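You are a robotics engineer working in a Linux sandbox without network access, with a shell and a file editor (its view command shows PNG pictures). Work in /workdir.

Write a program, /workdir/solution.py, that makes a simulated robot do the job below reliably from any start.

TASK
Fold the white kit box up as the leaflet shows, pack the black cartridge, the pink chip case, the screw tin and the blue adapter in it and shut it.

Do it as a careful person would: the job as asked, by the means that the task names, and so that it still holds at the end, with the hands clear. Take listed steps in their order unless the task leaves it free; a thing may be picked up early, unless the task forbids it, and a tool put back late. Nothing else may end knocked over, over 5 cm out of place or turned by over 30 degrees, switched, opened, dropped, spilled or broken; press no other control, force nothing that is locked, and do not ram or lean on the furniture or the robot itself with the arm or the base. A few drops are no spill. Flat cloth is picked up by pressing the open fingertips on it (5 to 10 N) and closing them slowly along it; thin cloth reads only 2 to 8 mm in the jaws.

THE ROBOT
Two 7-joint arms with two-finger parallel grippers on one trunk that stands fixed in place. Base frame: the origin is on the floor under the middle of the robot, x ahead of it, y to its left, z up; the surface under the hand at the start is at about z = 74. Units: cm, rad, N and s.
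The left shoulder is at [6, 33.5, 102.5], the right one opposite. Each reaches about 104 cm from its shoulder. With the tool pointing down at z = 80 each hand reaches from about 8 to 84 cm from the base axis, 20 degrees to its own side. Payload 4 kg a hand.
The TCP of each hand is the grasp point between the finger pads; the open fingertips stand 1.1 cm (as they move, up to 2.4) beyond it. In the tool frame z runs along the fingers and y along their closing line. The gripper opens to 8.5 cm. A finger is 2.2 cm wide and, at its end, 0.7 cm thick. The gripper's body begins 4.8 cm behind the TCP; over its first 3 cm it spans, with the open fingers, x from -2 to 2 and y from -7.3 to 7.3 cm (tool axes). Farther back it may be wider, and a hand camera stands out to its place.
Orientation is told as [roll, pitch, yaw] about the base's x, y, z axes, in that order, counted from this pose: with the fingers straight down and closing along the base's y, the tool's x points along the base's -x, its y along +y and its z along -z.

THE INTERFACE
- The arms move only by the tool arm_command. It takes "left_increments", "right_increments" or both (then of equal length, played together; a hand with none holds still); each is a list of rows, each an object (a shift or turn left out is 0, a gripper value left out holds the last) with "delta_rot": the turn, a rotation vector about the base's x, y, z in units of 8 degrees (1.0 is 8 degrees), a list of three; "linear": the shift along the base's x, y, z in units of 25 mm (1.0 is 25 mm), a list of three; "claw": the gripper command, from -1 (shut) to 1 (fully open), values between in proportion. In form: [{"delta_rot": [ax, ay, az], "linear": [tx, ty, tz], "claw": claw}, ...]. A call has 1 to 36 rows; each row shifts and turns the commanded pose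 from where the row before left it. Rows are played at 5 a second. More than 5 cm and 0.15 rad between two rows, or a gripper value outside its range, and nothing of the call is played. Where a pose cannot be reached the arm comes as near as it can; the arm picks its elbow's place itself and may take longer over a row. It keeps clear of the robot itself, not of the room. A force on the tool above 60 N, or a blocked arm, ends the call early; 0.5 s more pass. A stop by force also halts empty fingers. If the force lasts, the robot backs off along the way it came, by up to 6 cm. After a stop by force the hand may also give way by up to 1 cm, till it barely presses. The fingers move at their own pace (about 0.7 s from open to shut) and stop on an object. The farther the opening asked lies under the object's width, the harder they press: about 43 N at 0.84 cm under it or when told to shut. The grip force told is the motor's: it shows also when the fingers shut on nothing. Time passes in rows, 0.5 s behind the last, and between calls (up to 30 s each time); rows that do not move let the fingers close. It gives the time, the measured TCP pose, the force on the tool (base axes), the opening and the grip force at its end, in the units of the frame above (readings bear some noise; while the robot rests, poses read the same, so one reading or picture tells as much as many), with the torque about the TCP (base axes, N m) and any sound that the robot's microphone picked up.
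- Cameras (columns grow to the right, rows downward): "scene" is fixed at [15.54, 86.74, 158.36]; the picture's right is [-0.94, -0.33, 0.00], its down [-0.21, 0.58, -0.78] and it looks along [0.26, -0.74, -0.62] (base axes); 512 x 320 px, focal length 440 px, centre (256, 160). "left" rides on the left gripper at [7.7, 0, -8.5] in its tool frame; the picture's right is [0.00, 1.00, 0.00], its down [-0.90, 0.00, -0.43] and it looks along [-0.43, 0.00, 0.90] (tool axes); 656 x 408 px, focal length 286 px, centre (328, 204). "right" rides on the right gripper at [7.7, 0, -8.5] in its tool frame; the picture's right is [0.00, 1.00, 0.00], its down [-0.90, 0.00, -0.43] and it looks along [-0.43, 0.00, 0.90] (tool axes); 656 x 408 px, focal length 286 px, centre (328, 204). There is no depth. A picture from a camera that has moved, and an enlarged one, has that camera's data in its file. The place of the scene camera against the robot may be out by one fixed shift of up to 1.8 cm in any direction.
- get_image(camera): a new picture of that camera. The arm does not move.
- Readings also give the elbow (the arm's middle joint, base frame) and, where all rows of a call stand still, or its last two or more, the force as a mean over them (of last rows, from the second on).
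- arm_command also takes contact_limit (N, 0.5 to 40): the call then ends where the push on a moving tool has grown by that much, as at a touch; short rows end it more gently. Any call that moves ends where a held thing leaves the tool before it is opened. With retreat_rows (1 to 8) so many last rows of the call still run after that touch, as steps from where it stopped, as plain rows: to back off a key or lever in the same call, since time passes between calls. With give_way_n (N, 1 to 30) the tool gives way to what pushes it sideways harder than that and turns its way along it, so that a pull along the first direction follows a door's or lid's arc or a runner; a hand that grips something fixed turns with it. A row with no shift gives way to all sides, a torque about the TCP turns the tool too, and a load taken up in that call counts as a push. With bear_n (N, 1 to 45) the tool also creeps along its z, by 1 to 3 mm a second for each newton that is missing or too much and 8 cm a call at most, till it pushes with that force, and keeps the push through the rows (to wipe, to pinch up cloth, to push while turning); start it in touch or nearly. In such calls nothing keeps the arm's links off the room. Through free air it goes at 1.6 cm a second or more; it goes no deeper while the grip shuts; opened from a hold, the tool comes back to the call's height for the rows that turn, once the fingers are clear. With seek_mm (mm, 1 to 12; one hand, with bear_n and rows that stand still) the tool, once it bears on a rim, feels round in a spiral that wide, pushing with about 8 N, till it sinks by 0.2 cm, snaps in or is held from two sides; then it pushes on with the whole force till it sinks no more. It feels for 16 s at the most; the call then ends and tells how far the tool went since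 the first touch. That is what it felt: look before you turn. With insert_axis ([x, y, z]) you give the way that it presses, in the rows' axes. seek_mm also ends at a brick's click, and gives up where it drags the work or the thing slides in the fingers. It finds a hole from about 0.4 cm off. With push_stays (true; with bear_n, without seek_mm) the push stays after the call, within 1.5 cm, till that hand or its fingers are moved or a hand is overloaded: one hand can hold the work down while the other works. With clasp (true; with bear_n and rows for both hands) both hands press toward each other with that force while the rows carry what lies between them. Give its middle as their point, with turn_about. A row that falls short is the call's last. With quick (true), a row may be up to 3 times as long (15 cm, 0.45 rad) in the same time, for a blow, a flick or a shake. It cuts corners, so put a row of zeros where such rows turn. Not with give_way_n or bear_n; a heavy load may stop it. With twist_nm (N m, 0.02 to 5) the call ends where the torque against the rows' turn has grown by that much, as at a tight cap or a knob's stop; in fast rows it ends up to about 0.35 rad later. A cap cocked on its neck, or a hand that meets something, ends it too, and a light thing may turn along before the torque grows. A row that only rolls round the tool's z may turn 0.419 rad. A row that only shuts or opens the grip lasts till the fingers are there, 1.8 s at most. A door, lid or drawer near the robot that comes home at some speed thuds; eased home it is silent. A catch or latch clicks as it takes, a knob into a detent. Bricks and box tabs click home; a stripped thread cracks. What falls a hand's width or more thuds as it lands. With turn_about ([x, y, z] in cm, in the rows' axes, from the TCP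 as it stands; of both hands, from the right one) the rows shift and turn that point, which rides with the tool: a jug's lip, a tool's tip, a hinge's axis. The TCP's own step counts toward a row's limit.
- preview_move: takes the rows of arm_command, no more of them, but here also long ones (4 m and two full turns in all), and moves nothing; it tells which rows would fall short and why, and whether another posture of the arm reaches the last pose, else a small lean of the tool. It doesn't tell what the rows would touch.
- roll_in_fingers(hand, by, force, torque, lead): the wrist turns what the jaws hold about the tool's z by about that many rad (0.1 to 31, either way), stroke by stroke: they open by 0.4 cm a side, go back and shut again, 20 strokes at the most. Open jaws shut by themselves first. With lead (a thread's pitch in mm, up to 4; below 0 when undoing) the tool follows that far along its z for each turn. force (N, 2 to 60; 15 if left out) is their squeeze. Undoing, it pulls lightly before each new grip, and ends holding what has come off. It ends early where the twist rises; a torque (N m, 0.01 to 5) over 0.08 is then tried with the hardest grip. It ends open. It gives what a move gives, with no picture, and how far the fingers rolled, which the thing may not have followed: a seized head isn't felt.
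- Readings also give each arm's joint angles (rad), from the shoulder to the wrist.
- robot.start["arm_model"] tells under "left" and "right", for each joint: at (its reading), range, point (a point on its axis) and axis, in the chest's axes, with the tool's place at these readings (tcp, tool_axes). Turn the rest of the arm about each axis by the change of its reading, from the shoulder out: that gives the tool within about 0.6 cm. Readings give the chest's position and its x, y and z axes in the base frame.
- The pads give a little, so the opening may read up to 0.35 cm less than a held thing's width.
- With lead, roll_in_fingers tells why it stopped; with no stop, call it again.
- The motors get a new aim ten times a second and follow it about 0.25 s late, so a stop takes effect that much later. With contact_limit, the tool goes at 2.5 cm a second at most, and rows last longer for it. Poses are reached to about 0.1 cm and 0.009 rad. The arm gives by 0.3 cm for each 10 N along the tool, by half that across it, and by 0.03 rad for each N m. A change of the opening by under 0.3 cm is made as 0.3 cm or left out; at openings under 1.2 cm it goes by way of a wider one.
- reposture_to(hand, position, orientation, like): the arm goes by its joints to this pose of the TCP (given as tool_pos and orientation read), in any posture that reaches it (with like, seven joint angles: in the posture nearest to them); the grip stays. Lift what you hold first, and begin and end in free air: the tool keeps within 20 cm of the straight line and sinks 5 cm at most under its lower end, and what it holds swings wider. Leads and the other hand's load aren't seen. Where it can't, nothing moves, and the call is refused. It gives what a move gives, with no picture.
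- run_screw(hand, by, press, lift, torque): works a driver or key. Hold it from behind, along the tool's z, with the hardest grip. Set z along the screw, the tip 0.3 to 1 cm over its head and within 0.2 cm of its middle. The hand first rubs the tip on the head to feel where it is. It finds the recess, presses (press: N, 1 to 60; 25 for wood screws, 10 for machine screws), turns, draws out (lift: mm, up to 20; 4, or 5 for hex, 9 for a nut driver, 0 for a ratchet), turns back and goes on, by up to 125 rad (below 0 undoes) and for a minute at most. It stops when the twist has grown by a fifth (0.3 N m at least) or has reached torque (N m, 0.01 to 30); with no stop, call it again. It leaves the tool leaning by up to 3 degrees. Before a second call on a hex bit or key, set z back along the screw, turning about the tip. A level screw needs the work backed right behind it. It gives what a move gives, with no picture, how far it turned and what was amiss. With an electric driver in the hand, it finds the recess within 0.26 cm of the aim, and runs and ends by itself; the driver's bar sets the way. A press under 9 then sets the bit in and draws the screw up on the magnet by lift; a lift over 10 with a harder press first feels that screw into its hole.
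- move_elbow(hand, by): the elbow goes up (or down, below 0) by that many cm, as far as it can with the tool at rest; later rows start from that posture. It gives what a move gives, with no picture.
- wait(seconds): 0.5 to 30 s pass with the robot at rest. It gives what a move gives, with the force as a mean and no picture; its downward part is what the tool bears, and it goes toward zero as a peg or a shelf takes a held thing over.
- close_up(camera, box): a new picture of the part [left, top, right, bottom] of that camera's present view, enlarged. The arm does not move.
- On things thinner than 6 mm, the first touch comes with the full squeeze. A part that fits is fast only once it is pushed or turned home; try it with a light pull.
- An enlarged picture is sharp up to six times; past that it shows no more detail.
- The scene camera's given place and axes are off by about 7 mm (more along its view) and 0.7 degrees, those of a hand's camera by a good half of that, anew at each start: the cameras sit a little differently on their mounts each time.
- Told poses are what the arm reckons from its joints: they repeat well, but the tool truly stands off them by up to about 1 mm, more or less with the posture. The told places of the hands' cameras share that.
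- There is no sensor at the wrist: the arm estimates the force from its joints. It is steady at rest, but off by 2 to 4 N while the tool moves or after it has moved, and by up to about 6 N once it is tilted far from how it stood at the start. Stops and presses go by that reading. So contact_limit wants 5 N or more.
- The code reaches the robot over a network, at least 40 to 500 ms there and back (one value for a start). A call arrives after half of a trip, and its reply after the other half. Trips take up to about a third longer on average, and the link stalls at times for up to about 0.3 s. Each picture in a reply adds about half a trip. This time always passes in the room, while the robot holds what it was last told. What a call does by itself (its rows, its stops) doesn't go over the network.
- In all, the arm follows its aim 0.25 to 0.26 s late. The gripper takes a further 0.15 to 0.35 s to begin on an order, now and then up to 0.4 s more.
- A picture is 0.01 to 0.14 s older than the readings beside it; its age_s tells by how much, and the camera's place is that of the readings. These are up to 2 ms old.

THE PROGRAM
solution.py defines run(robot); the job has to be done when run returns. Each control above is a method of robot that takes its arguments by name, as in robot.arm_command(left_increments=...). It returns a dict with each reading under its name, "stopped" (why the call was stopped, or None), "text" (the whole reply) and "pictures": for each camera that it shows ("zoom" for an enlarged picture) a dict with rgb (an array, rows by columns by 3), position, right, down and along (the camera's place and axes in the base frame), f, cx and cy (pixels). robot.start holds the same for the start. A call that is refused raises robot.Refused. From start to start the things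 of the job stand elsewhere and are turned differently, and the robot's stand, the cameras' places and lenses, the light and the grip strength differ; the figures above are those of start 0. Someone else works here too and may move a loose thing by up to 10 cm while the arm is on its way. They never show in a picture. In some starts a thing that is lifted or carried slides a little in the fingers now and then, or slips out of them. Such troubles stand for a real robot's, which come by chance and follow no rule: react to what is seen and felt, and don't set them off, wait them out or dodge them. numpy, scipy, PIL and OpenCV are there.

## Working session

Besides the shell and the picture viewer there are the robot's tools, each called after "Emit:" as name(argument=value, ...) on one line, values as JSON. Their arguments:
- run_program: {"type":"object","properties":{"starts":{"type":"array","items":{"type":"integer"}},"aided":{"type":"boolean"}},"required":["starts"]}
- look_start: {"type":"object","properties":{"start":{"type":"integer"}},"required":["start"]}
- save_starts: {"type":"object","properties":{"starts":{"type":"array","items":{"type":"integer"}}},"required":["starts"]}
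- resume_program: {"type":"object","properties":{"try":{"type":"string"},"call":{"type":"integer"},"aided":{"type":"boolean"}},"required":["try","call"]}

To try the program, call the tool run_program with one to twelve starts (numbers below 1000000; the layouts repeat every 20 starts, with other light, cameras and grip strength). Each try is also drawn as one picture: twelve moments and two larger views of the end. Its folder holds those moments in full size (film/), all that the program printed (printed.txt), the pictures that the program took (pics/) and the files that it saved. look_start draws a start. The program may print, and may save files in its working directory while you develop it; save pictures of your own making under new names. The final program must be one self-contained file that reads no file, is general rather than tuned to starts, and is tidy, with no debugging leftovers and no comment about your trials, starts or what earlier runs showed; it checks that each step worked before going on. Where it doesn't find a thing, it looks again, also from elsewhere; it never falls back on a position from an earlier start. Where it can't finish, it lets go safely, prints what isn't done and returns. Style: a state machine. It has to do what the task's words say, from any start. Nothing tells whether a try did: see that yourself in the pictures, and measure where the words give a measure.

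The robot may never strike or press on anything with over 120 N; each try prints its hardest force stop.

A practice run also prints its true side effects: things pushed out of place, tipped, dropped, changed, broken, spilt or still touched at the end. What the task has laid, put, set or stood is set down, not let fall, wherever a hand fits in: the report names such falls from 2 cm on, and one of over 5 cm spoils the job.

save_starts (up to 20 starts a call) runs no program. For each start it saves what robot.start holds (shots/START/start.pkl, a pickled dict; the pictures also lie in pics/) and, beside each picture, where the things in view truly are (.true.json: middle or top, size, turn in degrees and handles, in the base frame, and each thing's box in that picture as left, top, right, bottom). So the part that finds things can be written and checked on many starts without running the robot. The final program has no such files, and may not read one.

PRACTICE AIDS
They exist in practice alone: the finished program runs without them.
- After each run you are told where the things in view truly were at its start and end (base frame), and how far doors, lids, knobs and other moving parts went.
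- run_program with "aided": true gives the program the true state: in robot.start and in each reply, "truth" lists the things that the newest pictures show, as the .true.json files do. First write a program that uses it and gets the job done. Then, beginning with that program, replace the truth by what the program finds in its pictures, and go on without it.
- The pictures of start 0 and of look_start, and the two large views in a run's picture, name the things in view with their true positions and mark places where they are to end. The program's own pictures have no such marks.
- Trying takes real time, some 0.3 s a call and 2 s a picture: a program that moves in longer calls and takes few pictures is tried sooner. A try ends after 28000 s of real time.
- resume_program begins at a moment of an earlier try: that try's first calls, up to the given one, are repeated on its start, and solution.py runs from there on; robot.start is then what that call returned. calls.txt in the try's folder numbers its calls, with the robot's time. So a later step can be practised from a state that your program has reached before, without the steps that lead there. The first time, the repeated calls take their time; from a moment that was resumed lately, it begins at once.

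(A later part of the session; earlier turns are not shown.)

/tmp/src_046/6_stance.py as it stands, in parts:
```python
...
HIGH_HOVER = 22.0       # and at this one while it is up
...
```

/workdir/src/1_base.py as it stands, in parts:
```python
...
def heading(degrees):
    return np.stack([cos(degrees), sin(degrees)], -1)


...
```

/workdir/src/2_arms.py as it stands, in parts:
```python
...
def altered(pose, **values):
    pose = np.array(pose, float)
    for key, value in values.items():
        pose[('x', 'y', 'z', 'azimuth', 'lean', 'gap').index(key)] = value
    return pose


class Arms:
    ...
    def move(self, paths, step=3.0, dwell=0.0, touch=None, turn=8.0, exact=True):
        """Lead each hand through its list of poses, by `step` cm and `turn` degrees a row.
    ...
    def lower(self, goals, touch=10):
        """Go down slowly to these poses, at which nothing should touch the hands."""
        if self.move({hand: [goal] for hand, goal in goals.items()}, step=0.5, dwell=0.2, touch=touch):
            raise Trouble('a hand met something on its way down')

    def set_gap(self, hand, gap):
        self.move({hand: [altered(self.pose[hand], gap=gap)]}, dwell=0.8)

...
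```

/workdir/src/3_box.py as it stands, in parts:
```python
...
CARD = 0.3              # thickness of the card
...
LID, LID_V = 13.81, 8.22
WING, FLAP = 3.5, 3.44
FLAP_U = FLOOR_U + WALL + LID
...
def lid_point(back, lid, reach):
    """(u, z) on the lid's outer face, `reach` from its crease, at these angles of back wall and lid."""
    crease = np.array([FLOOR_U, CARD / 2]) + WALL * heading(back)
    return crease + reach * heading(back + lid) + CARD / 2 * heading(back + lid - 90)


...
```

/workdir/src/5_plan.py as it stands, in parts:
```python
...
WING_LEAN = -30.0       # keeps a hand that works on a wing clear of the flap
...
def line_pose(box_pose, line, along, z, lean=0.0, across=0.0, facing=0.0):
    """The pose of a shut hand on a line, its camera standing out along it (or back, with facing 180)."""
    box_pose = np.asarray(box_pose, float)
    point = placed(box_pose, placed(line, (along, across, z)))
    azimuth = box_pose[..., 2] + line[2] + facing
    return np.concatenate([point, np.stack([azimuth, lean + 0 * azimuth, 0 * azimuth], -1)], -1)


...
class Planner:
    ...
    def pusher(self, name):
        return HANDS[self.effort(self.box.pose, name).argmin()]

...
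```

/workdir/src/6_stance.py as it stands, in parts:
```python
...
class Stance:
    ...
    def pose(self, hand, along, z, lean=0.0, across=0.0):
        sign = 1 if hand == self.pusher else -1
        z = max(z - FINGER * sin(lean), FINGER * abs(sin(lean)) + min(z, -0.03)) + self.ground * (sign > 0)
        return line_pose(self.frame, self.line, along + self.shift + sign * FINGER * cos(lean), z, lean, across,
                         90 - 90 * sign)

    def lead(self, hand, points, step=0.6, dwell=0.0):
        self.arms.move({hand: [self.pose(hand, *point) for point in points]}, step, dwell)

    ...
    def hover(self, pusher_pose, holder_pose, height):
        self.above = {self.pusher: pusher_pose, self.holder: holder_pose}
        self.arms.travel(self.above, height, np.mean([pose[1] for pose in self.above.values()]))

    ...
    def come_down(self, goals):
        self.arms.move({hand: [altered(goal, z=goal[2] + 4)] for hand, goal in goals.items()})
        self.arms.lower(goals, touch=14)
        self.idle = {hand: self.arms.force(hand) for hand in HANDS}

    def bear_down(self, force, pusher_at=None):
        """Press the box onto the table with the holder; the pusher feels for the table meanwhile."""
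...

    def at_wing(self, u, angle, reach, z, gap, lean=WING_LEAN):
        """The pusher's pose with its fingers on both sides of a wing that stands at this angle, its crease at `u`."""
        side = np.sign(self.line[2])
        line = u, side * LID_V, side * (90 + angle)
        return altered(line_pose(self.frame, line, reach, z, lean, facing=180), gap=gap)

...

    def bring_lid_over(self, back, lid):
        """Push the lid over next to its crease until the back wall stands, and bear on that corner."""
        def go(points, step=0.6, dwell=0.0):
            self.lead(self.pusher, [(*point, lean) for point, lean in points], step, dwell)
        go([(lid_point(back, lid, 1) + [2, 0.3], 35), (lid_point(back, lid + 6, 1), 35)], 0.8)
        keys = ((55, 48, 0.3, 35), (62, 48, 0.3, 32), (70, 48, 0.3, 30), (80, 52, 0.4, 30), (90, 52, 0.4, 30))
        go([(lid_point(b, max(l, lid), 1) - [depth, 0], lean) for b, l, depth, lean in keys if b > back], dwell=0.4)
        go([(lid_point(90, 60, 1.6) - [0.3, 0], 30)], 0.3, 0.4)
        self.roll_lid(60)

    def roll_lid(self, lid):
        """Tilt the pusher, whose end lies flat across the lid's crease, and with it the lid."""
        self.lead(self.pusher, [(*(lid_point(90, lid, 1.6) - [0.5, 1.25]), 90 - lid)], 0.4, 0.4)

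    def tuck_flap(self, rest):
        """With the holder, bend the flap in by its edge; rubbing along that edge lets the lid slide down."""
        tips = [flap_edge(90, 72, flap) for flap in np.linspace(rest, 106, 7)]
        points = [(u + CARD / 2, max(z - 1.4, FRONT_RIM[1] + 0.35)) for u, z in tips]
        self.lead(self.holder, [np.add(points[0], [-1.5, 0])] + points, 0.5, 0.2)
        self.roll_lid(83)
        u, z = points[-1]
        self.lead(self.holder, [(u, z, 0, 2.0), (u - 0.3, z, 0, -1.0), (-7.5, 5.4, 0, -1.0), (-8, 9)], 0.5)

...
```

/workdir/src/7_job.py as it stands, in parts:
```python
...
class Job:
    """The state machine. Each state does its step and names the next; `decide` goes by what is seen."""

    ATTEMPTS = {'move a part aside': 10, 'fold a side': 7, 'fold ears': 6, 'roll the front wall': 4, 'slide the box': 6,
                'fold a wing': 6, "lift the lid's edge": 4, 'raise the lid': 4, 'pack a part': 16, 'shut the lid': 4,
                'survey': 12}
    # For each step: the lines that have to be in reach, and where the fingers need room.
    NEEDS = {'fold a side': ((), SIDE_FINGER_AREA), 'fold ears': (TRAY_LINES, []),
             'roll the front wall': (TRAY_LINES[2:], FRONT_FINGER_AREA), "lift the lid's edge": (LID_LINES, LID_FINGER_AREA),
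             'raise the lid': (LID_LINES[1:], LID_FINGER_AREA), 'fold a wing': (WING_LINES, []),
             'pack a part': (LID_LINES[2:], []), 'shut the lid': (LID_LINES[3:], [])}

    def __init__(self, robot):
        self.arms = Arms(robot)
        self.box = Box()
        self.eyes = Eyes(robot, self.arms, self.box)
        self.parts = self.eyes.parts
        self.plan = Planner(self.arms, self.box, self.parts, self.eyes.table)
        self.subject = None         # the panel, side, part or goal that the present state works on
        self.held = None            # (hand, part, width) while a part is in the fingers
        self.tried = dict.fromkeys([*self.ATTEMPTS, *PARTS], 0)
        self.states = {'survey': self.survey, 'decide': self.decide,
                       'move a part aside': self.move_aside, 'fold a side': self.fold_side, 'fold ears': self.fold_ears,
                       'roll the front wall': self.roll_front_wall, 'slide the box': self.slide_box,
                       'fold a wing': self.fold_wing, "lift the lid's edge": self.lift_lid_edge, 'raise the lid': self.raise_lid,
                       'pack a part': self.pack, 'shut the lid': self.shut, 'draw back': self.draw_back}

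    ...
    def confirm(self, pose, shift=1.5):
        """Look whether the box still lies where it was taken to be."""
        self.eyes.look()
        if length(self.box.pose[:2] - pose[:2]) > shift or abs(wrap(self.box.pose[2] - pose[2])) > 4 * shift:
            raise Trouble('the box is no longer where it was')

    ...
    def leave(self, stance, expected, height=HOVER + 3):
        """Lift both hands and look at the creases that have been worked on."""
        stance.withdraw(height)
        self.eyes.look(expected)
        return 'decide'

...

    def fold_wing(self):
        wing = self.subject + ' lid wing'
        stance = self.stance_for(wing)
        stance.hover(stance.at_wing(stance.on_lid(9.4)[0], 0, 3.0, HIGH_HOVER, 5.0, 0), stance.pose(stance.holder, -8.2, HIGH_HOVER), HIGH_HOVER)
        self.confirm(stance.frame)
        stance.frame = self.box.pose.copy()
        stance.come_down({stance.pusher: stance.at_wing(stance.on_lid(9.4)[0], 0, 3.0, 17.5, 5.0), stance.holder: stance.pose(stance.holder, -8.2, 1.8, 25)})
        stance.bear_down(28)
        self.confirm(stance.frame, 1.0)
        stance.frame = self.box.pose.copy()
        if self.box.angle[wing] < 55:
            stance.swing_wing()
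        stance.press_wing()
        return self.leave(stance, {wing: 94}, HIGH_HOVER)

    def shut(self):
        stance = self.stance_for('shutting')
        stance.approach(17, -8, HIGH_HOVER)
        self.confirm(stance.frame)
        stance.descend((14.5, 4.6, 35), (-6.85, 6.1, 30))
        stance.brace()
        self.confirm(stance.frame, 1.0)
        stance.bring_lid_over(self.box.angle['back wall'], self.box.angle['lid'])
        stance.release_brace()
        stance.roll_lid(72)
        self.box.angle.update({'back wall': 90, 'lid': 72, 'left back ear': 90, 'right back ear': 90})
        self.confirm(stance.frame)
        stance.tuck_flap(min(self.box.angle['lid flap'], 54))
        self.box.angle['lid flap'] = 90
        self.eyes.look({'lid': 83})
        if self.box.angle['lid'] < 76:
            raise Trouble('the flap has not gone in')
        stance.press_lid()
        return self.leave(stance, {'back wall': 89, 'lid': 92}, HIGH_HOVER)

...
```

View /workdir/runs/077_start64/film.png

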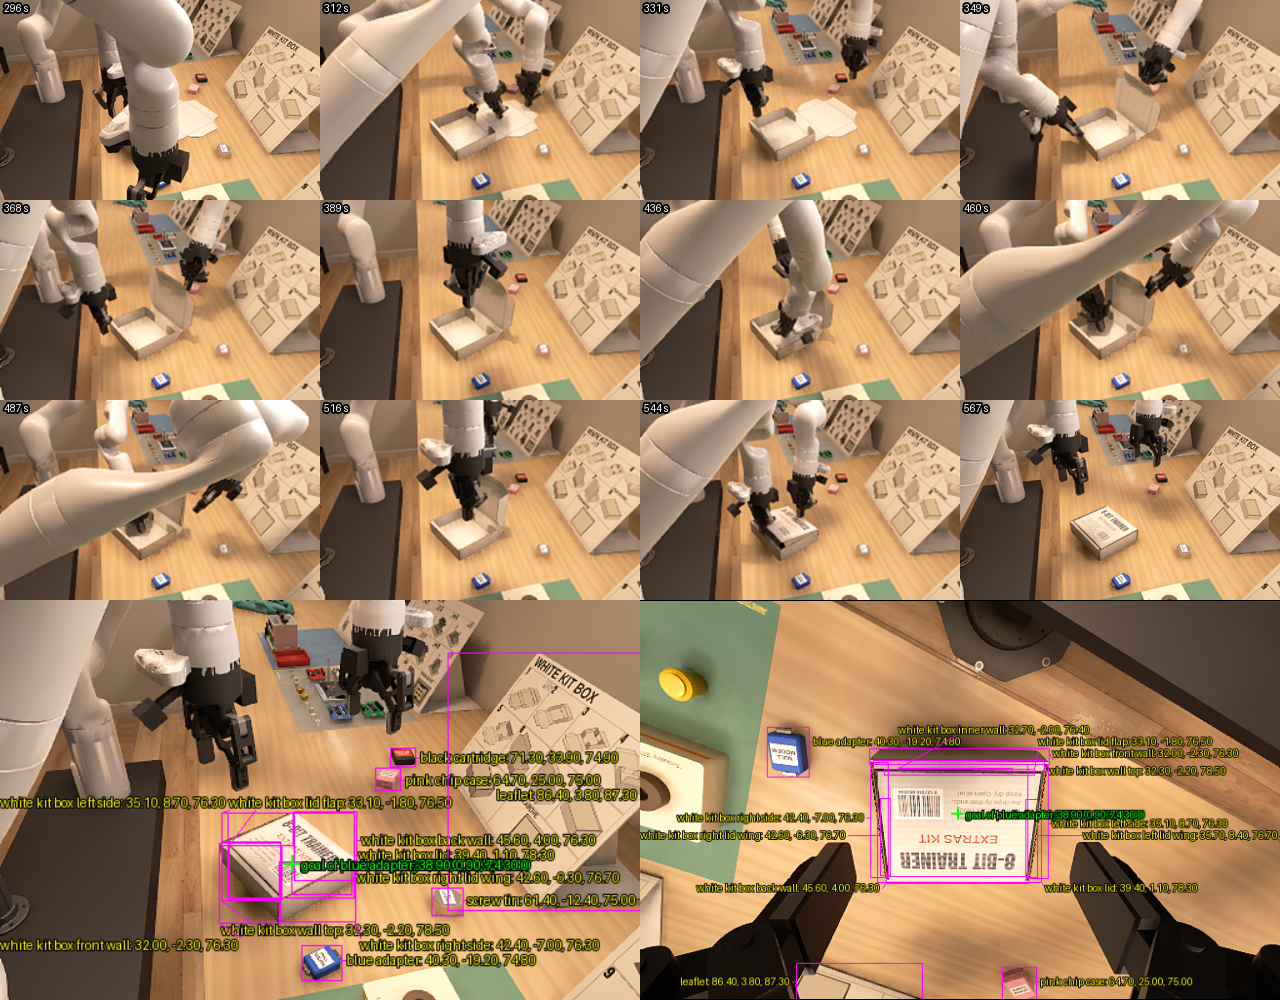

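```bash
cd /workdir && sed -n 330,624p src/4_eyes.py
```

```text
        """How many marks are found on the pictures' edges, and how many should be."""
        points, directions = self.marks()
        found = count = 0.0
        for view in self.views:
            shown = self.visible(view, points)
            shares = view.shares(points[shown], directions[shown])
            found += shares @ view.evidence(points[shown], directions[shown], sigma)
            count += shares.sum()
        return found, count

    def quality(self, sigma=1.5):
        found, count = self.tally(sigma)
        return found / max(count, 1)

    def fit(self, adopt, values, spread, reaches=(3, 2, 1.5, 1.2), trust=0.05):
        """Have `adopt` take over the values that put the marks on the edges; each may change by about its `spread`."""
        start, values = np.array(values, float), np.array(values, float)
        for reach in reaches:
            points, directions = self.marks()
            shown = [self.visible(view, points) for view in self.views]
            edges = [view.nearest_edges(points[chosen], directions[chosen], reach) for view, chosen in zip(self.views, shown)]

            def misses(trial):
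                adopt(trial)
                moved = self.marks()[0]
                return np.concatenate([np.sum((view.project(moved[chosen]) - found) * normals, -1)
                                       for view, chosen, (normals, found, _) in zip(self.views, shown, edges)])
            miss, step = misses(values), np.zeros(len(values))
            slopes = np.transpose([misses(values + nudge) - miss for nudge in 0.01 * np.eye(len(values))]) / 0.01
            for _ in range(4):
                weight = trust * np.concatenate([edge[2] for edge in edges]) / (1 + (2 * (miss + slopes @ step) / reach) ** 2) ** 2
                step = -np.linalg.solve((slopes.T * weight) @ slopes + np.diag(1 / np.square(spread)),
                                        slopes.T @ (weight * miss) + (values - start) / np.square(spread))
            values = values + step
            adopt(values)


class BoxMatch(Match):
    BY_CHANCE = 0.2     # the evidence from which on a mark speaks for a match
    CURLS = along_path([(0, 0), (44, 8), (44, 76), (88, 91)], 4)    # wall top and inner wall, as they spring back
    CHAINS = {('front wall', 'wall top', 'inner wall'): [(front, *curl) for front, curl in product(range(0, 91, 3), CURLS)],
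              ('back wall', 'lid'): list(product(range(0, 91, 3), range(0, 95, 2)))}

    def __init__(self, views, pose, angle):
        super().__init__(views, Box(pose, angle))

    def visible(self, view, points):
        bent = np.abs([self.box.angle[name] for name in PANELS])[MARK_PANEL] > 25
        return super().visible(view, points, bent | ~MARK_ON_CREASE)

    def score(self, sigma=1.5):
        found, count = self.tally(sigma)
        return found - self.BY_CHANCE * count

    def search_pose(self, shift=1.5, turn=6.0, count=11, sigma=3):
        """Try shifts and turns up to these sizes about the middle of what is in view."""
        points, directions = self.marks()
        shown = [np.flatnonzero(self.visible(view, points))[::3] for view in self.views]
        if sum(map(len, shown)):
            middle = np.r_[points[np.concatenate(shown), :2].mean(0), 0]
            shares = np.stack(np.meshgrid(*[np.linspace(-1, 1, count)] * 3), -1).reshape(count, -1, 1, 3)
            steps = shares * [shift, shift, turn]
            scores = [sum(view.evidence(placed(group + middle, points[chosen] - middle),
                                        placed(group * [0, 0, 1], directions[chosen]), sigma).sum(1)
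                          for view, chosen in zip(self.views, shown)) for group in steps]
            step = steps.reshape(-1, 3)[np.argmax(scores * (1 - 0.05 * length(shares[:, :, 0])))]
            self.box.pose = placed(step + middle, self.box.pose - middle) + [0, 0, step[2]]

    def search_chain(self, chain):
        """Search creases that hang on one another together: first roughly, by the marks on their own panels."""
        own = np.isin(MARK_PANEL, [list(PANELS).index(name) for name in chain])
        angles = [{**self.box.angle, **dict(zip(chain, trial))} for trial in self.CHAINS[chain]]
        points, directions = np.moveaxis([np.array(box_marks(self.box.pose, angle))[:, own] for angle in angles], 1, 0)
        rough = sum(np.sum((view.evidence(points, directions, 3) - self.BY_CHANCE) * view.shows(points), 1) for view in self.views)
        matches = [self] + [BoxMatch(self.views, self.box.pose, angles[index]) for index in np.argsort(-rough)[:40]]
        self.box = max(matches, key=lambda match: match.score(2) + 2 * (match is self)).box

    def search_creases(self, names):
        for chain in self.CHAINS:
            if set(chain) <= set(names):
                self.search_chain(chain)
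        for name in names:
            angle, scores = self.box.angle, []
            trials = np.r_[angle[name], np.arange(-30 * ('ear' in name), 112, 1.5 if name in ('back wall', 'lid') else 3.5)]
            for angle[name] in trials:
                scores.append(self.score(2) - 2 * ramp(abs(angle[name] - trials[0]), 0, 30))
            angle[name] = trials[np.argmax(scores)]

    def refine(self, creases=()):
        def adopt(values):
            self.box.pose = values[:3]
            self.box.angle.update(zip(creases, values[3:]))
        self.fit(adopt, np.r_[self.box.pose, [self.box.angle[name] for name in creases]], [0.25, 0.25, 0.8] + [3] * len(creases))

    def calibrate(self, mounts):
        """Adjust the pose together with the way the cameras sit on the hands."""
        def adopt(values):
            self.box.pose = values[:3]
            mounts['left'][:], mounts['right'][:] = values[3:].reshape(2, 6)
        self.fit(adopt, np.r_[self.box.pose, mounts['left'], mounts['right']], [1, 1, 3] + [0.3] * 12,
                 (6, 5, 4, 3, 2, 1.5, 1.2, 1), trust=0.3)


class PartMatch(Match):
    def __init__(self, views, box, name, pose, floor):
        super().__init__(views, box)
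        self.name, self.pose, self.floor = name, pose, floor

    def marks(self):
        return part_marks(self.name, self.pose, self.floor)

    def refine(self):
        def adopt(values):
            self.pose = values
        self.fit(adopt, self.pose, [0.3, 0.3, 8], (5, 3, 2, 1.5), trust=0.3)


class Table:
    """Where the table ends, and where it is covered by things that are not the job's."""

    def __init__(self):
        self.front = self.map = self.covered = None
        self.things = np.zeros((0, 3))

    def note(self, views, box, parts):
        if self.front is None:
            self.front = placed(box.pose, box.points())[:, 0].min()
        self.map = Map(views, *WORKPLACE, 0.5, 0.0, box_solids(box))
        points, layers = self.map.points, self.map.layers
        ours = area_distance(footprint(box), local(box.pose, points)) < 1
        for part in parts.values():
            ours |= length(points - part[:2]) < 5
        self.covered = (blurred(layers['wood'], 1.5) < 0.4) & (points[..., 0] > self.front) & ~ours
        inner = cv2.erode(self.covered.astype(np.uint8), np.ones((7, 7))) > 0
        standing = points[inner & (layers['busy'] > 0.4)][::2]
        self.things = np.c_[standing, np.full(len(standing), 5.0)]

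    def taken(self, points):
        cells = np.round((points[..., :2] - self.map.points[0, 0]) / self.map.cell).astype(int)
        return self.covered[tuple(np.moveaxis(np.clip(cells, 0, np.subtract(self.covered.shape, 1)), -1, 0))]


class Eyes:
    """Keeps the box and the parts where the hands' cameras show them."""

    # x, y (toward the hand's own side), azimuth and lean of the poses from which the table is surveyed
    SURVEY = ((36, 20, 180, 0), (60, 16, 180, -5), (48, 22, 90, 0), (56, 20, 0, -10))
    ASIDE = (0, 12, -6)     # how much farther to the side these poses are from one survey to the next
    LOST = 0.4          # a match of less quality is none

    def __init__(self, robot, arms, box):
        self.robot, self.arms, self.box = robot, arms, box
        self.mounts = {hand: np.zeros(6) for hand in HANDS}
        self.wood = dict.fromkeys(HANDS, WOOD)
        self.parts, self.in_sight, self.table = {}, set(), Table()
        self.surveys = 0

    def views(self, hands=HANDS):
        views = []
        for hand in hands:
            view = View(hand, self.robot.get_image(camera=hand)['pictures'][hand], self.mounts[hand], self.wood[hand])
            view.clear = view.clear_of(hand_solids(self.arms, hand, True) + hand_solids(self.arms, OTHER[hand], False))
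            views.append(view)
        return views

    def survey(self):
        """Look over the whole table; while a part is missing, once more from other places."""
        for _ in self.ASIDE:
            aside, views = self.ASIDE[self.surveys % len(self.ASIDE)], []
            self.surveys += 1
            for x, y, azimuth, lean in self.SURVEY:
                self.arms.travel({hand: (x, SIDE[hand] * (y + aside), 24, SIDE[hand] * azimuth, lean, 0) for hand in HANDS}, 24, 0)
                views += self.views()
            self.take_stock(views)
            if len(self.parts) == len(PARTS):
                break

    def take_stock(self, views):
        if self.box.pose is None:
            self.find_blank(views)
        else:
            self.find_box(views)
        self.in_sight = set()
        for name in PARTS:
            self.follow_part(views, name, everywhere=True)
        self.table.note(views, self.box, self.parts)

    def learn_wood(self, views):
        """The table's colour as each camera shows it: the warmest of the colours that cover much of the pictures."""
        for hand in HANDS:
            own = [view for view in views if view.hand == hand]
            tints = np.concatenate([view.tint[(view.clear > 0) & (view.light > -0.6)][::20] for view in own])
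            tints = tints[length(tints - WOOD) < 0.4]
            warmth = tints[:, 0] - tints[:, 1]
            self.wood[hand] = np.median(tints[warmth >= np.percentile(warmth, 60)], 0)
            for radius in (0.15, 0.12, 0.08):
                self.wood[hand] = np.median(tints[length(tints - self.wood[hand]) < radius], 0)
            for view in own:
                view.balance(self.wood[hand])

    def find_blank(self, views):
        self.learn_wood(views)
        match = BoxMatch(views, Map(views, *WORKPLACE, 0.6, CARD).find_blank()[0], self.box.angle)
        match.search_pose()
        match.calibrate(self.mounts)
        self.adopt(match)

    def find_box(self, views):
        match = BoxMatch(views, self.box.pose, self.box.angle)
        match.search_pose(13, 45, 31, sigma=5)
        match.search_pose()
        match.refine()
        match.search_creases([name for name in CREASES if not (self.box.front_locked() and name in LOCKED)])
        match.refine(CREASES)
        self.adopt(match)

    def follow_box(self, views, expected):
        """Take the best of three guesses: all is as expected, or nearly so, or the creases are nearly as they were."""
        box, creases = self.box, [name for name in CREASES if name in expected]
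        guesses = [({**box.angle, **expected}, moved) for moved in (False, True)] + [(box.angle, True)] * bool(expected)
        matches = []
        for angle, moved in guesses:
            match = BoxMatch(views, box.pose, angle)
            if moved:
                match.search_pose()
            match.refine(creases)
            match.search_creases(creases * moved)
            match.refine(creases)
            matches.append((match.score() - 3 * moved, match))
        best = max(matches, key=lambda pair: pair[0])[1]
        if expected or best.tally()[1] > 25:
            self.adopt(best)

    def adopt(self, match):
        if match.quality(3) < self.LOST:
            raise Trouble('the box is not seen where it should be')
        self.move_box(match.box.pose)
        self.box.angle = {**match.box.angle, **(LOCKED if match.box.front_locked() else {})}

    def move_box(self, pose):
        """What lies in the box moves with it."""
        for name, part in self.parts.items():
            if self.box.holds(part):
                self.parts[name] = np.r_[placed(pose, local(self.box.pose, part)), part[2] + pose[2] - self.box.pose[2]]
        self.box.pose = pose

    def find_part(self, views, name, region, least, floor=0.0):
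        """The pose of a part that matches with at `least` this merit in a region (middle, half size), or None."""
        scene = Map(views, *region, 0.2, floor + PARTS[name][0][2], box_solids(self.box))
        others = [self.parts[other][:2] for other in self.in_sight - {name}]
        best = least, None
        for pose, score in scene.find_part(name):
            if score > 0.15 and all(length(pose[:2] - other) > 3 for other in others):
                match = PartMatch(views, self.box, name, pose, floor)
                match.refine()
                best = max(best, (np.sqrt(score) * match.quality(), match.pose), key=lambda pair: pair[0])
        return best[1]

    def follow_part(self, views, name, everywhere=False):
        """Look for a part at its last place and, if it is not there, round about."""
        last, pose = self.parts.get(name), None
        least = 0.42 if name == ROUND_PART else 0.3     # other round things are easily taken for the tin
        if last is not None:
            match = PartMatch(views, self.box, name, last, CARD * self.box.holds(last))
            near = [view for view in views if view.overlooks(last) and match.visible(view, match.marks()[0]).mean() > 0.7]
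            if not near:
                return
            pose = self.find_part(near, name, (last[:2], (4, 4)), 0.75 * least, match.floor)
        if pose is None:
            pose = self.find_part(views, name, WORKPLACE if everywhere else (last[:2], (16, 16)), least)
            if pose is not None and not everywhere and self.table.taken(pose[:2] + 3 * TIN_RIM).mean() > 0.6:
                return
        if pose is not None:
            self.parts[name] = pose
            self.in_sight.add(name)
        elif everywhere and last is not None and not self.box.holds(last):
            del self.parts[name]

    def look(self, expected=None):
        """Bring the box and the parts up to date; `expected` holds the angles of creases that have been worked on."""
        views = self.views()
        self.follow_box(views, expected or {})
        self.in_sight = set()
        for name in list(self.parts):
            self.follow_part(views, name)

    def hold_picture(self, hand, name):
        """The edges round the middle of a held part's label."""
        view, = self.views([hand])
        label = self.arms.tip(hand) + [0, 0, PARTS[name][0][2] - GRIP_HEIGHT]
        return cv2.getRectSubPix(np.sqrt(view.energy[..., 2]), (101, 101), tuple(view.project(label)))

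    def has_slid(self, hand, name, before):
        likeness = cv2.matchTemplate(self.hold_picture(hand, name), before[26:-26, 26:-26], cv2.TM_CCOEFF_NORMED)
        return likeness.max() > likeness[18:-18, 18:-18].max() + 0.15
```

```bash
cd /workdir && awk '/== shut/{f=1} f' runs/071_start64/log.txt | cut -c1-150; for s in 60 62 63 67 68 70; do awk '/== shut/{f=1} f' runs/071_start$s/log.txt | grep -o ' B=[0-9/]*' | tr -d '\n'; echo; done
```

```text
== shut the lid None #358 t=701
#359 L[18.0 -0.0 21.93|-1 0 2|j7 -64] R[-9.1 0.0 21.91|-0 1 1|j7 114] 
   ~look #361 0.5s q0.88 box(39.1 2.5 23.5) sight bl,bl,
#362 L[15.3 -0.0 7.96|0 -1 0] R[-7.9 0.1 9.49|1 1 1] 
#363 L[15.3 -0.0 3.92|-0 -1 1] R[-7.8 0.0 5.53|1 0 1] 
#364 R[-7.4 0.2 4.37|-6 -1 23] 
   ~look #366 0.4s q0.88 box(39.3 2.7 23.6) sight 
#367 L[11.2 -0.1 3.52|2 -1 0]  B=50
#368 L[7.2 -0.1 4.70|6 1 2]  bl=90 br=90 B=91 L=60
#369 L[6.7 -0.1 4.94|6 -1 2] 
#370 L[6.7 -0.1 4.89|7 5 25]  L=62
#371 R[-12.9 -0.0 7.95|1 -0 1] 
#372 L[6.5 -0.2 4.74|5 3 23]  L=74
   ~look #374 0.4s q0.80 box(39.3 2.7 23.6) bl=90/90 br=90/90 B=90/91 L=72/74 sight 
#375 R[-7.3 0.0 4.91|-4 -0 2]  L=72 fp=107
#376 L[6.6 -0.4 4.78|6 4 25]  B=88 L=80 fp=102
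#377 R[-9.3 0.0 9.04|1 1 -0]  B=90 L=85 fp=94
   ~look #379 1.6s q0.87 box(39.1 2.7 22.5) L=86/85 fp=90/94 sight 
#380 R[-4.7 -0.1 4.22|1 0 2]  L=91 fp=89
#381 L[8.9 0.1 11.60|-0 -1 -2|j7 -65] 
#382 R[-7.2 -0.1 11.98|-0 1 0|j7 111] 
#383 L[17.9 0.1 21.91|-2 0 -0|w8.48 0N|j7 -63] R[-9.2 -0.2 21.99|1 1 -0|w8.51 0N|j7 115] 
   ~look #385 8.2s q0.93 box(39.2 2.5 22.6) L=92/92 sight 
 B=50 B=91 B=90/91 B=89
 B=91 B=90/91 B=88
 B=48 B=91 B=90/91 B=89
 B=49 B=91 B=90/91
 B=50 B=91 B=90/91 B=85 B=90
 B=49 B=91 B=90/91 B=89
```

```bash
cd /workdir && python3 - <<'E'
def sub(f,a,b):
    s=open(f).read(); assert a in s,(f,a); open(f,'w').write(s.replace(a,b))
f='src/6_stance.py'
s=open(f).read()
i=s.index('    def at_wing('); j=s.index('    def bring_lid_over(')
s=s[:i]+s[j:]
s=s.rstrip('\n')+'''


class WingStance(Stance):
    """The holder bears on the box's floor, and the other hand takes a wing of the standing lid between its fingers."""

    GRIP = 9.4      # how far from the lid's crease a wing is taken

    def on_lid(self, reach):
        """(u, z) in the middle of the lid's card, `reach` from its crease, as the lid has last been seen."""
        back, lid = self.box.angle['back wall'], self.box.angle['lid']
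        return lid_point(back, lid, reach) - CARD / 2 * heading(back + lid - 90)

    def at_wing(self, u, z, angle, reach, gap, lean=WING_LEAN):
        """The pose with a finger on each side of a wing that stands at this angle, `reach` from its crease at (u, z)."""
        side = np.sign(self.line[2])
        line = u, side * LID_V, side * (90 + angle)
        return altered(line_pose(self.box.pose, line, reach, z, lean, facing=180), gap=gap)

    def approach_wing(self):
        u, _ = self.on_lid(self.GRIP)
        self.hover(self.at_wing(u, HIGH_HOVER, 0, 3.0, 5.0, lean=0), self.pose(self.holder, -8.2, HIGH_HOVER), HIGH_HOVER)

    def descend_to_wing(self):
        self.frame = self.box.pose.copy()
        u, z = self.on_lid(self.GRIP)
        self.come_down({self.pusher: self.at_wing(u, z + 5, 0, 3.0, 5.0), self.holder: self.pose(self.holder, -8.2, 1.8, 25)})

    def swing_wing(self):
        """Pinch the wing and turn it in, as far as the inner finger has room."""
        arms, hand, rest = self.arms, self.pusher, self.box.angle[self.name]
        (upright, _), (u, z) = self.on_lid(0), self.on_lid(self.GRIP)
        arms.lower({hand: self.at_wing(u, z, rest, 2.4, 5.0)})
        arms.move({hand: [self.at_wing(upright, z, rest, 2.4, 5.0)]})
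        arms.set_gap(hand, 3.5)
        arms.set_gap(hand, 0.1)
        arms.move({hand: [self.at_wing(upright, z, angle, 2.4, 0.1) for angle in np.linspace(rest, 108, 12)]}, dwell=3.0)
        arms.move({hand: [self.at_wing(upright, z, angle, 2.4, 0.1) for angle in np.linspace(100, 66, 5)]})
        arms.set_gap(hand, 2.8)
        arms.move({hand: [self.at_wing(upright, z + 4, 66, 6.0, 2.8)]}, step=1.0)

    def press_wing(self):
        """Slide the open fingers over the lid's edge and its half-folded wing, and press the two together."""
        def go(ahead, angle, reach, gap, dwell=0.0):
            for _ in range(4):      # the robot stops each time that the card slides on the pads
                with suppress(Slip):
                    return self.arms.move({self.pusher: [self.at_wing(u - ahead, z, angle, reach, gap)]}, 0.5, dwell)
        u, z = self.on_lid(self.GRIP)
        self.arms.move({self.pusher: [self.at_wing(u - 1.5, z + 4, 0, 6.5, 2.8), self.at_wing(u - 1.5, z, -20, 5.0, 2.8)]})
        for key in ((1.3, -20, 2.2), (1.5, -20, 1.0), (1.5, -15, -0.5), (1.3, 0, -2.2)):
            go(*key, 2.8)
        go(0.8, 0, -2.2, 1.25, dwell=4.0)
        go(1.3, 0, -2.2, 2.8, dwell=0.4)
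        go(2.0, 0, -2.2, 5.2, dwell=0.6)
        go(2.0, 0, 3.5, 5.2)
'''
open(f,'w').write(s)
sub(f,'''    def roll_lid(self, lid):
        """Tilt the pusher, whose end lies flat across the lid's crease, and with it the lid."""
        self.lead(self.pusher, [(*(lid_point(90, lid, 1.6) - [0.5, 1.25]), 90 - lid)], 0.4, 0.4)
''','''    def roll_lid(self, lid, ahead=0.5):
        """Tilt the pusher, whose end lies flat across the lid's crease, and with it the lid."""
        self.lead(self.pusher, [(*(lid_point(90, lid, 1.6) - [ahead, 1.25]), 90 - lid)], 0.4, 0.4)
''')
sub(f,"self.roll_lid(83)","self.roll_lid(83, 0.75)")
f='src/7_job.py'
s=open(f).read()
i=s.index('    def fold_wing('); j=s.index('    def shut(')
s=s[:i]+'''    def fold_wing(self):
        wing = self.subject + ' lid wing'
        stance = WingStance(self.arms, self.box, wing, self.plan.pusher(wing))
        stance.approach_wing()
        self.confirm(stance.frame)
        stance.descend_to_wing()
        stance.bear_down(28)
        self.confirm(stance.frame, 1.0)
        if self.box.angle[wing] < 55:
            stance.swing_wing()
        stance.press_wing()
        return self.leave(stance, {wing: 94}, HIGH_HOVER)

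'''+s[j:]
open(f,'w').write(s)
sub(f,'''                'fold a wing': 6, "lift the lid's edge": 4, 'raise the lid': 4, 'pack a part': 16, 'shut the lid': 4,''',
'''                "lift the lid's edge": 4, 'raise the lid': 4, 'fold a wing': 6, 'pack a part': 16, 'shut the lid': 4,''')
sub(f,''''slide the box': 6,''',"""'slide the box': 8,""")
sub(f,'''                       'fold a wing': self.fold_wing, "lift the lid's edge": self.lift_lid_edge, 'raise the lid': self.raise_lid,
''','''                       "lift the lid's edge": self.lift_lid_edge, 'raise the lid': self.raise_lid, 'fold a wing': self.fold_wing,
''')
sub('src/3_box.py',"WING, FLAP = 3.5, 3.44","FLAP = 3.44")
E
grep -n "WING\b" src/*.py; V=0 ./build dev; cat /tmp/pl.py | head -30
```

```text
src/2_arms.py:9:ELBOW_SWING = np.array([-0.55, 0, -1, 0, 0.75, 0, -0.6])    # how the joints turn as an elbow swings outward
src/2_arms.py:203:            like = joints + (joints[2] + 0.6) * ELBOW_SWING
import sys,glob,pickle,numpy as np
sys.path.insert(0,'/workdir'); import solution as S
class A:
    def strain(s,h,p): return S.strain(h,p)
pl=S.Planner(A(),S.Box(),{},None)
print('turn  '+' '.join(f'{x},{y:3d}' for x in (38,44,50) for y in (-15,0,15)))
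for t in range(-90,91,15):
    print(f'{t:4d}  '+' '.join(f"{max(pl.effort(np.array([x,y,t],float),n).min() for n in S.WING_LINES[:2]):6.1f}" for x in (38,44,50) for y in (-15,0,15)),
      '|',' '.join(f"{max(pl.effort(np.array([x,y,t],float),n).min() for n in S.WING_LINES[2:]):4.1f}" for x in (38,44,50) for y in (-15,0,15)))
```

Emit:
run_program(starts=[60,61,62,63,65,66,67,68,69,70], aided=true)

```text
start 60: the program ran to its end; ended at 962 s after 458 calls; force stops 1, the hardest at 60 N; side effects: none; picture: runs/078_start60/film.png
truly, at the start (base frame, cm): white kit box middle [43.8, -5.9, 74.1], turned -100.0 degrees; black cartridge middle [61.0, 23.0, 74.9], turned -94.0 degrees; white kit box inside top [43.9, -5.9, 74.3], turned -100.0 degrees; pink chip case middle [54.3, 14.2, 75.0], turned -179.0 degrees; screw tin middle [54.4, -28.2, 75.0], turned 50.0 degrees; blue adapter middle [40.5, -24.5, 74.8], turned -69.0 degrees; white kit box left side middle [45.7, 4.8, 74.1], turned to 0.0 degrees (shut 90.0, open 0.0); white kit box left back ear middle [55.0, 3.1, 74.1], turned to 0.0 degrees (shut 90.0, open 0.0); white kit box left front ear middle [36.0, 6.4, 74.1], turned to -0.0 degrees (shut 90.0, open 0.0); white kit box right back ear middle [51.3, -18.2, 74.1], turned to 0.0 degrees (shut 90.0, open 0.0); white kit box left lid wing middle [64.1, 0.5, 74.1], turned to 0.0 degrees (shut 90.0, open 0.0); white kit box right side middle [41.9, -16.6, 74.1], turned to 0.0 degrees (shut 90.0, open 0.0); nylon spacer middle [56.1, 41.7, 74.7], turned -90.0 degrees; white kit box right lid wing middle [60.7, -18.9, 74.1], turned to 0.0 degrees (shut 90.0, open 0.0); joystick cover middle [49.5, -48.0, 76.3], turned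 -88.0 degrees; white kit box back wall middle [53.2, -7.6, 74.1], turned to -0.0 degrees (shut 90.0, open 0.0)
truly, at the end (base frame, cm): white kit box inside top [36.0, 9.5, 74.3], turned -98.0 degrees; white kit box wall top middle [28.8, 10.5, 78.5], turned to 86.7 degrees (shut 90.0, open 0.0); white kit box front wall middle [28.5, 10.6, 76.3], turned to 89.3 degrees (shut 90.0, open 0.0); white kit box inner wall middle [29.2, 10.5, 76.4], turned to 92.4 degrees (shut 90.0, open 0.0); white kit box lid flap middle [29.6, 10.4, 76.3], turned to 88.0 degrees (shut 90.0, open 0.0); white kit box lid middle [36.4, 9.5, 78.2], turned to 92.1 degrees (shut 90.0, open 0.0); white kit box back wall middle [43.2, 8.5, 76.3], turned to 89.6 degrees (shut 90.0, open 0.0); white kit box left lid wing middle [37.3, 17.6, 76.6], turned to 92.2 degrees (shut 90.0, open 0.0); white kit box right lid wing middle [35.0, 1.5, 76.6], turned to 92.9 degrees (shut 90.0, open 0.0); white kit box left side middle [37.1, 18.1, 76.3], turned to 89.2 degrees (shut 90.0, open 0.0); white kit box right side middle [34.7, 0.9, 76.3], turned to 89.2 degrees (shut 90.0, open 0.0); leaflet middle [87.5, -1.7, 87.3], turned -91.0 degrees; nylon spacer middle [56.1, 41.7, 74.7], turned -90.0 degrees; nylon spacer middle [55.7, 46.0, 74.7], turned -90.0 degrees
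truly, parts that move: white kit box left side turns from 90 (shut) to 0 (open) degrees: 0 at the start, 0 to 145.4 on the way, 89.2 at the end; white kit box left back ear turns from 90 (shut) to 0 (open) degrees: 0 at the start, -25.7 to 144.3 on the way, 89.5 at the end; white kit box left front ear turns from 90 (shut) to 0 (open) degrees: -0 at the start, -25.7 to 147.7 on the way, 89.5 at the end; white kit box right back ear turns from 90 (shut) to 0 (open) degrees: 0 at the start, -27.9 to 147.7 on the way, 89.5 at the end; white kit box left lid wing turns from 90 (shut) to 0 (open) degrees: 0 at the start, -0.4 to 161.7 on the way, 92.2 at the end; white kit box right side turns from 90 (shut) to 0 (open) degrees: 0 at the start, 0 to 146.5 on the way, 89.2 at the end; white kit box right lid wing turns from 90 (shut) to 0 (open) degrees: 0 at the start, 0 to 162.6 on the way, 92.9 at the end; white kit box back wall turns from 90 (shut) to 0 (open) degrees: -0 at the start, -0.1 to 90.6 on the way, 89.6 at the end
raise the lid: a move was stopped (stopped in row 2 (left hand): the force on the tool passed its limit at 60 N (the readings are from after the stop); the commanded pose is now the measured one)
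pack a part: the black cartridge is no longer where it was
The box is folded, packed and shut.
calls 458 clock 961.7

start 61: the program ran to its end; ended at 959 s after 456 calls; force stops 1, the hardest at 80 N; side effects: none; picture: runs/078_start61/film.png
truly, at the start (base frame, cm): white kit box middle [48.1, 2.3, 74.1], turned -125.0 degrees; black cartridge middle [74.3, 20.2, 74.9], turned 146.0 degrees; white kit box inside top [48.2, 2.2, 74.3], turned -125.0 degrees; pink chip case middle [52.9, 23.5, 75.0], turned -84.0 degrees; screw tin middle [49.1, -18.5, 75.0], turned 178.0 degrees; blue adapter middle [41.7, -22.3, 74.8], turned -99.0 degrees; white kit box left front ear middle [46.2, 16.7, 74.1], turned to -0.0 degrees (shut 90.0, open 0.0); white kit box left side middle [54.2, 11.2, 74.1], turned to 0.0 degrees (shut 90.0, open 0.0); white kit box right back ear middle [49.8, -12.0, 74.1], turned to 0.0 degrees (shut 90.0, open 0.0); white kit box right side middle [41.9, -6.6, 74.1], turned to 0.0 degrees (shut 90.0, open 0.0); white kit box wall top middle [38.1, 9.1, 74.1], turned to -0.0 degrees (shut 90.0, open 0.0); white kit box inner wall middle [36.1, 10.5, 74.1], turned to 0.0 degrees (shut 90.0, open 0.0); white kit box front wall middle [40.2, 7.7, 74.1], turned to -0.0 degrees (shut 90.0, open 0.0); white kit box right lid wing middle [58.0, -16.6, 74.1], turned to 0.0 degrees (shut 90.0, open 0.0); white kit box back wall middle [55.9, -3.2, 74.1], turned to -0.0 degrees (shut 90.0, open 0.0); white kit box right front ear middle [33.9, -1.1, 74.1], turned to -0.0 degrees (shut 90.0, open 0.0)
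truly, at the end (base frame, cm): white kit box inside top [50.2, 8.9, 74.3], turned -138.0 degrees; white kit box wall top middle [45.3, 14.3, 78.5], turned to 85.0 degrees (shut 90.0, open 0.0); white kit box inner wall middle [45.6, 14.0, 76.4], turned to 94.0 degrees (shut 90.0, open 0.0); white kit box front wall middle [45.1, 14.6, 76.3], turned to 89.3 degrees (shut 90.0, open 0.0); white kit box lid flap middle [45.8, 13.8, 76.4], turned to 88.4 degrees (shut 90.0, open 0.0); white kit box lid middle [50.4, 8.6, 78.3], turned to 91.8 degrees (shut 90.0, open 0.0); white kit box back wall middle [55.0, 3.5, 76.3], turned to 89.7 degrees (shut 90.0, open 0.0); white kit box left lid wing middle [56.3, 14.2, 76.6], turned to 93.5 degrees (shut 90.0, open 0.0); white kit box right side middle [43.6, 3.2, 76.3], turned to 89.2 degrees (shut 90.0, open 0.0); white kit box left side middle [56.5, 14.8, 76.3], turned to 89.2 degrees (shut 90.0, open 0.0); leaflet middle [93.5, -6.4, 87.3], turned -100.0 degrees; joystick cover middle [54.5, -38.0, 76.3], turned -88.0 degrees
truly, parts that move: white kit box left front ear turns from 90 (shut) to 0 (open) degrees: -0 at the start, -18.9 to 146.4 on the way, 89.5 at the end; white kit box left side turns from 90 (shut) to 0 (open) degrees: 0 at the start, 0 to 142.9 on the way, 89.2 at the end; white kit box right back ear turns from 90 (shut) to 0 (open) degrees: 0 at the start, -26.8 to 145.4 on the way, 89.5 at the end; white kit box right side turns from 90 (shut) to 0 (open) degrees: 0 at the start, 0 to 145.8 on the way, 89.2 at the end; white kit box wall top turns from 90 (shut) to 0 (open) degrees: -0 at the start, -0 to 98.7 on the way, 85 at the end; white kit box inner wall turns from 90 (shut) to 0 (open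) degrees: 0 at the start, 0 to 102.7 on the way, 94 at the end; white kit box front wall turns from 90 (shut) to 0 (open) degrees: -0 at the start, -0.1 to 90.7 on the way, 89.3 at the end; white kit box right lid wing turns from 90 (shut) to 0 (open) degrees: 0 at the start, 0 to 165.5 on the way, 95.1 at the end
pack a part: the screw tin is no longer where it was
pack a part: a move was stopped (stopped in row 6 (right hand): the force on the tool passed its limit at 80 N (the readings are from after the stop); the commanded pose is now the measured one)
The box is folded, packed and shut.
calls 456 clock 958.7

start 62: the program ran to its end; ended at 768 s after 361 calls; force stops 0; side effects: none; picture: runs/078_start62/film.png
truly, at the start (base frame, cm): white kit box middle [40.0, 1.7, 74.1], turned -70.0 degrees; black cartridge middle [42.4, 26.7, 74.9], turned -58.0 degrees; white kit box inside top [40.1, 1.8, 74.3], turned -70.0 degrees; pink chip case middle [55.2, 27.5, 75.0], turned -51.0 degrees; screw tin middle [43.1, -23.8, 75.0], turned 172.0 degrees; blue adapter middle [32.4, -21.6, 74.8], turned 5.0 degrees; white kit box right back ear middle [52.6, -5.3, 74.1], turned to 0.0 degrees (shut 90.0, open 0.0); white kit box right side middle [43.6, -8.5, 74.1], turned to 0.0 degrees (shut 90.0, open 0.0); white kit box right lid wing middle [61.1, -1.2, 74.1], turned to 0.0 degrees (shut 90.0, open 0.0); white kit box right front ear middle [34.4, -11.8, 74.1], turned to -0.0 degrees (shut 90.0, open 0.0); white kit box left lid wing middle [54.5, 17.3, 74.1], turned to 0.0 degrees (shut 90.0, open 0.0); white kit box left back ear middle [45.3, 15.1, 74.1], turned to 0.0 degrees (shut 90.0, open 0.0); white kit box back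 wall middle [49.0, 4.9, 74.1], turned to -0.0 degrees (shut 90.0, open 0.0); joystick cover middle [44.5, -38.0, 76.3], turned -88.0 degrees; white kit box lid middle [57.5, 8.0, 74.1], turned to 0.0 degrees (shut 90.0, open 0.0); white kit box left side middle [36.3, 11.9, 74.1], turned to 0.0 degrees (shut 90.0, open 0.0)
truly, at the end (base frame, cm): white kit box inside top [41.2, 1.9, 74.3], turned -64.0 degrees; white kit box wall top middle [34.7, -1.3, 78.5], turned to 86.8 degrees (shut 90.0, open 0.0); white kit box front wall middle [34.4, -1.4, 76.3], turned to 89.3 degrees (shut 90.0, open 0.0); white kit box inner wall middle [35.0, -1.1, 76.4], turned to 92.2 degrees (shut 90.0, open 0.0); white kit box lid flap middle [35.4, -1.0, 76.3], turned to 88.0 degrees (shut 90.0, open 0.0); white kit box lid middle [41.5, 2.1, 78.2], turned to 92.1 degrees (shut 90.0, open 0.0); white kit box back wall middle [47.7, 5.1, 76.3], turned to 89.7 degrees (shut 90.0, open 0.0); white kit box right lid wing middle [44.9, -5.2, 76.6], turned to 96.3 degrees (shut 90.0, open 0.0); white kit box left lid wing middle [37.7, 9.3, 76.6], turned to 93.2 degrees (shut 90.0, open 0.0); white kit box right side middle [44.9, -5.9, 76.3], turned to 89.2 degrees (shut 90.0, open 0.0); white kit box left side middle [37.2, 9.6, 76.3], turned to 89.2 degrees (shut 90.0, open 0.0); leaflet middle [84.6, -8.6, 87.3], turned -90.0 degrees; fire button middle [32.5, -34.5, 75.4], turned -90.0 degrees; joystick cover middle [44.5, -38.0, 76.3], turned -88.0 degrees; fire button middle [32.5, -40.9, 75.4], turned -90.0 degrees
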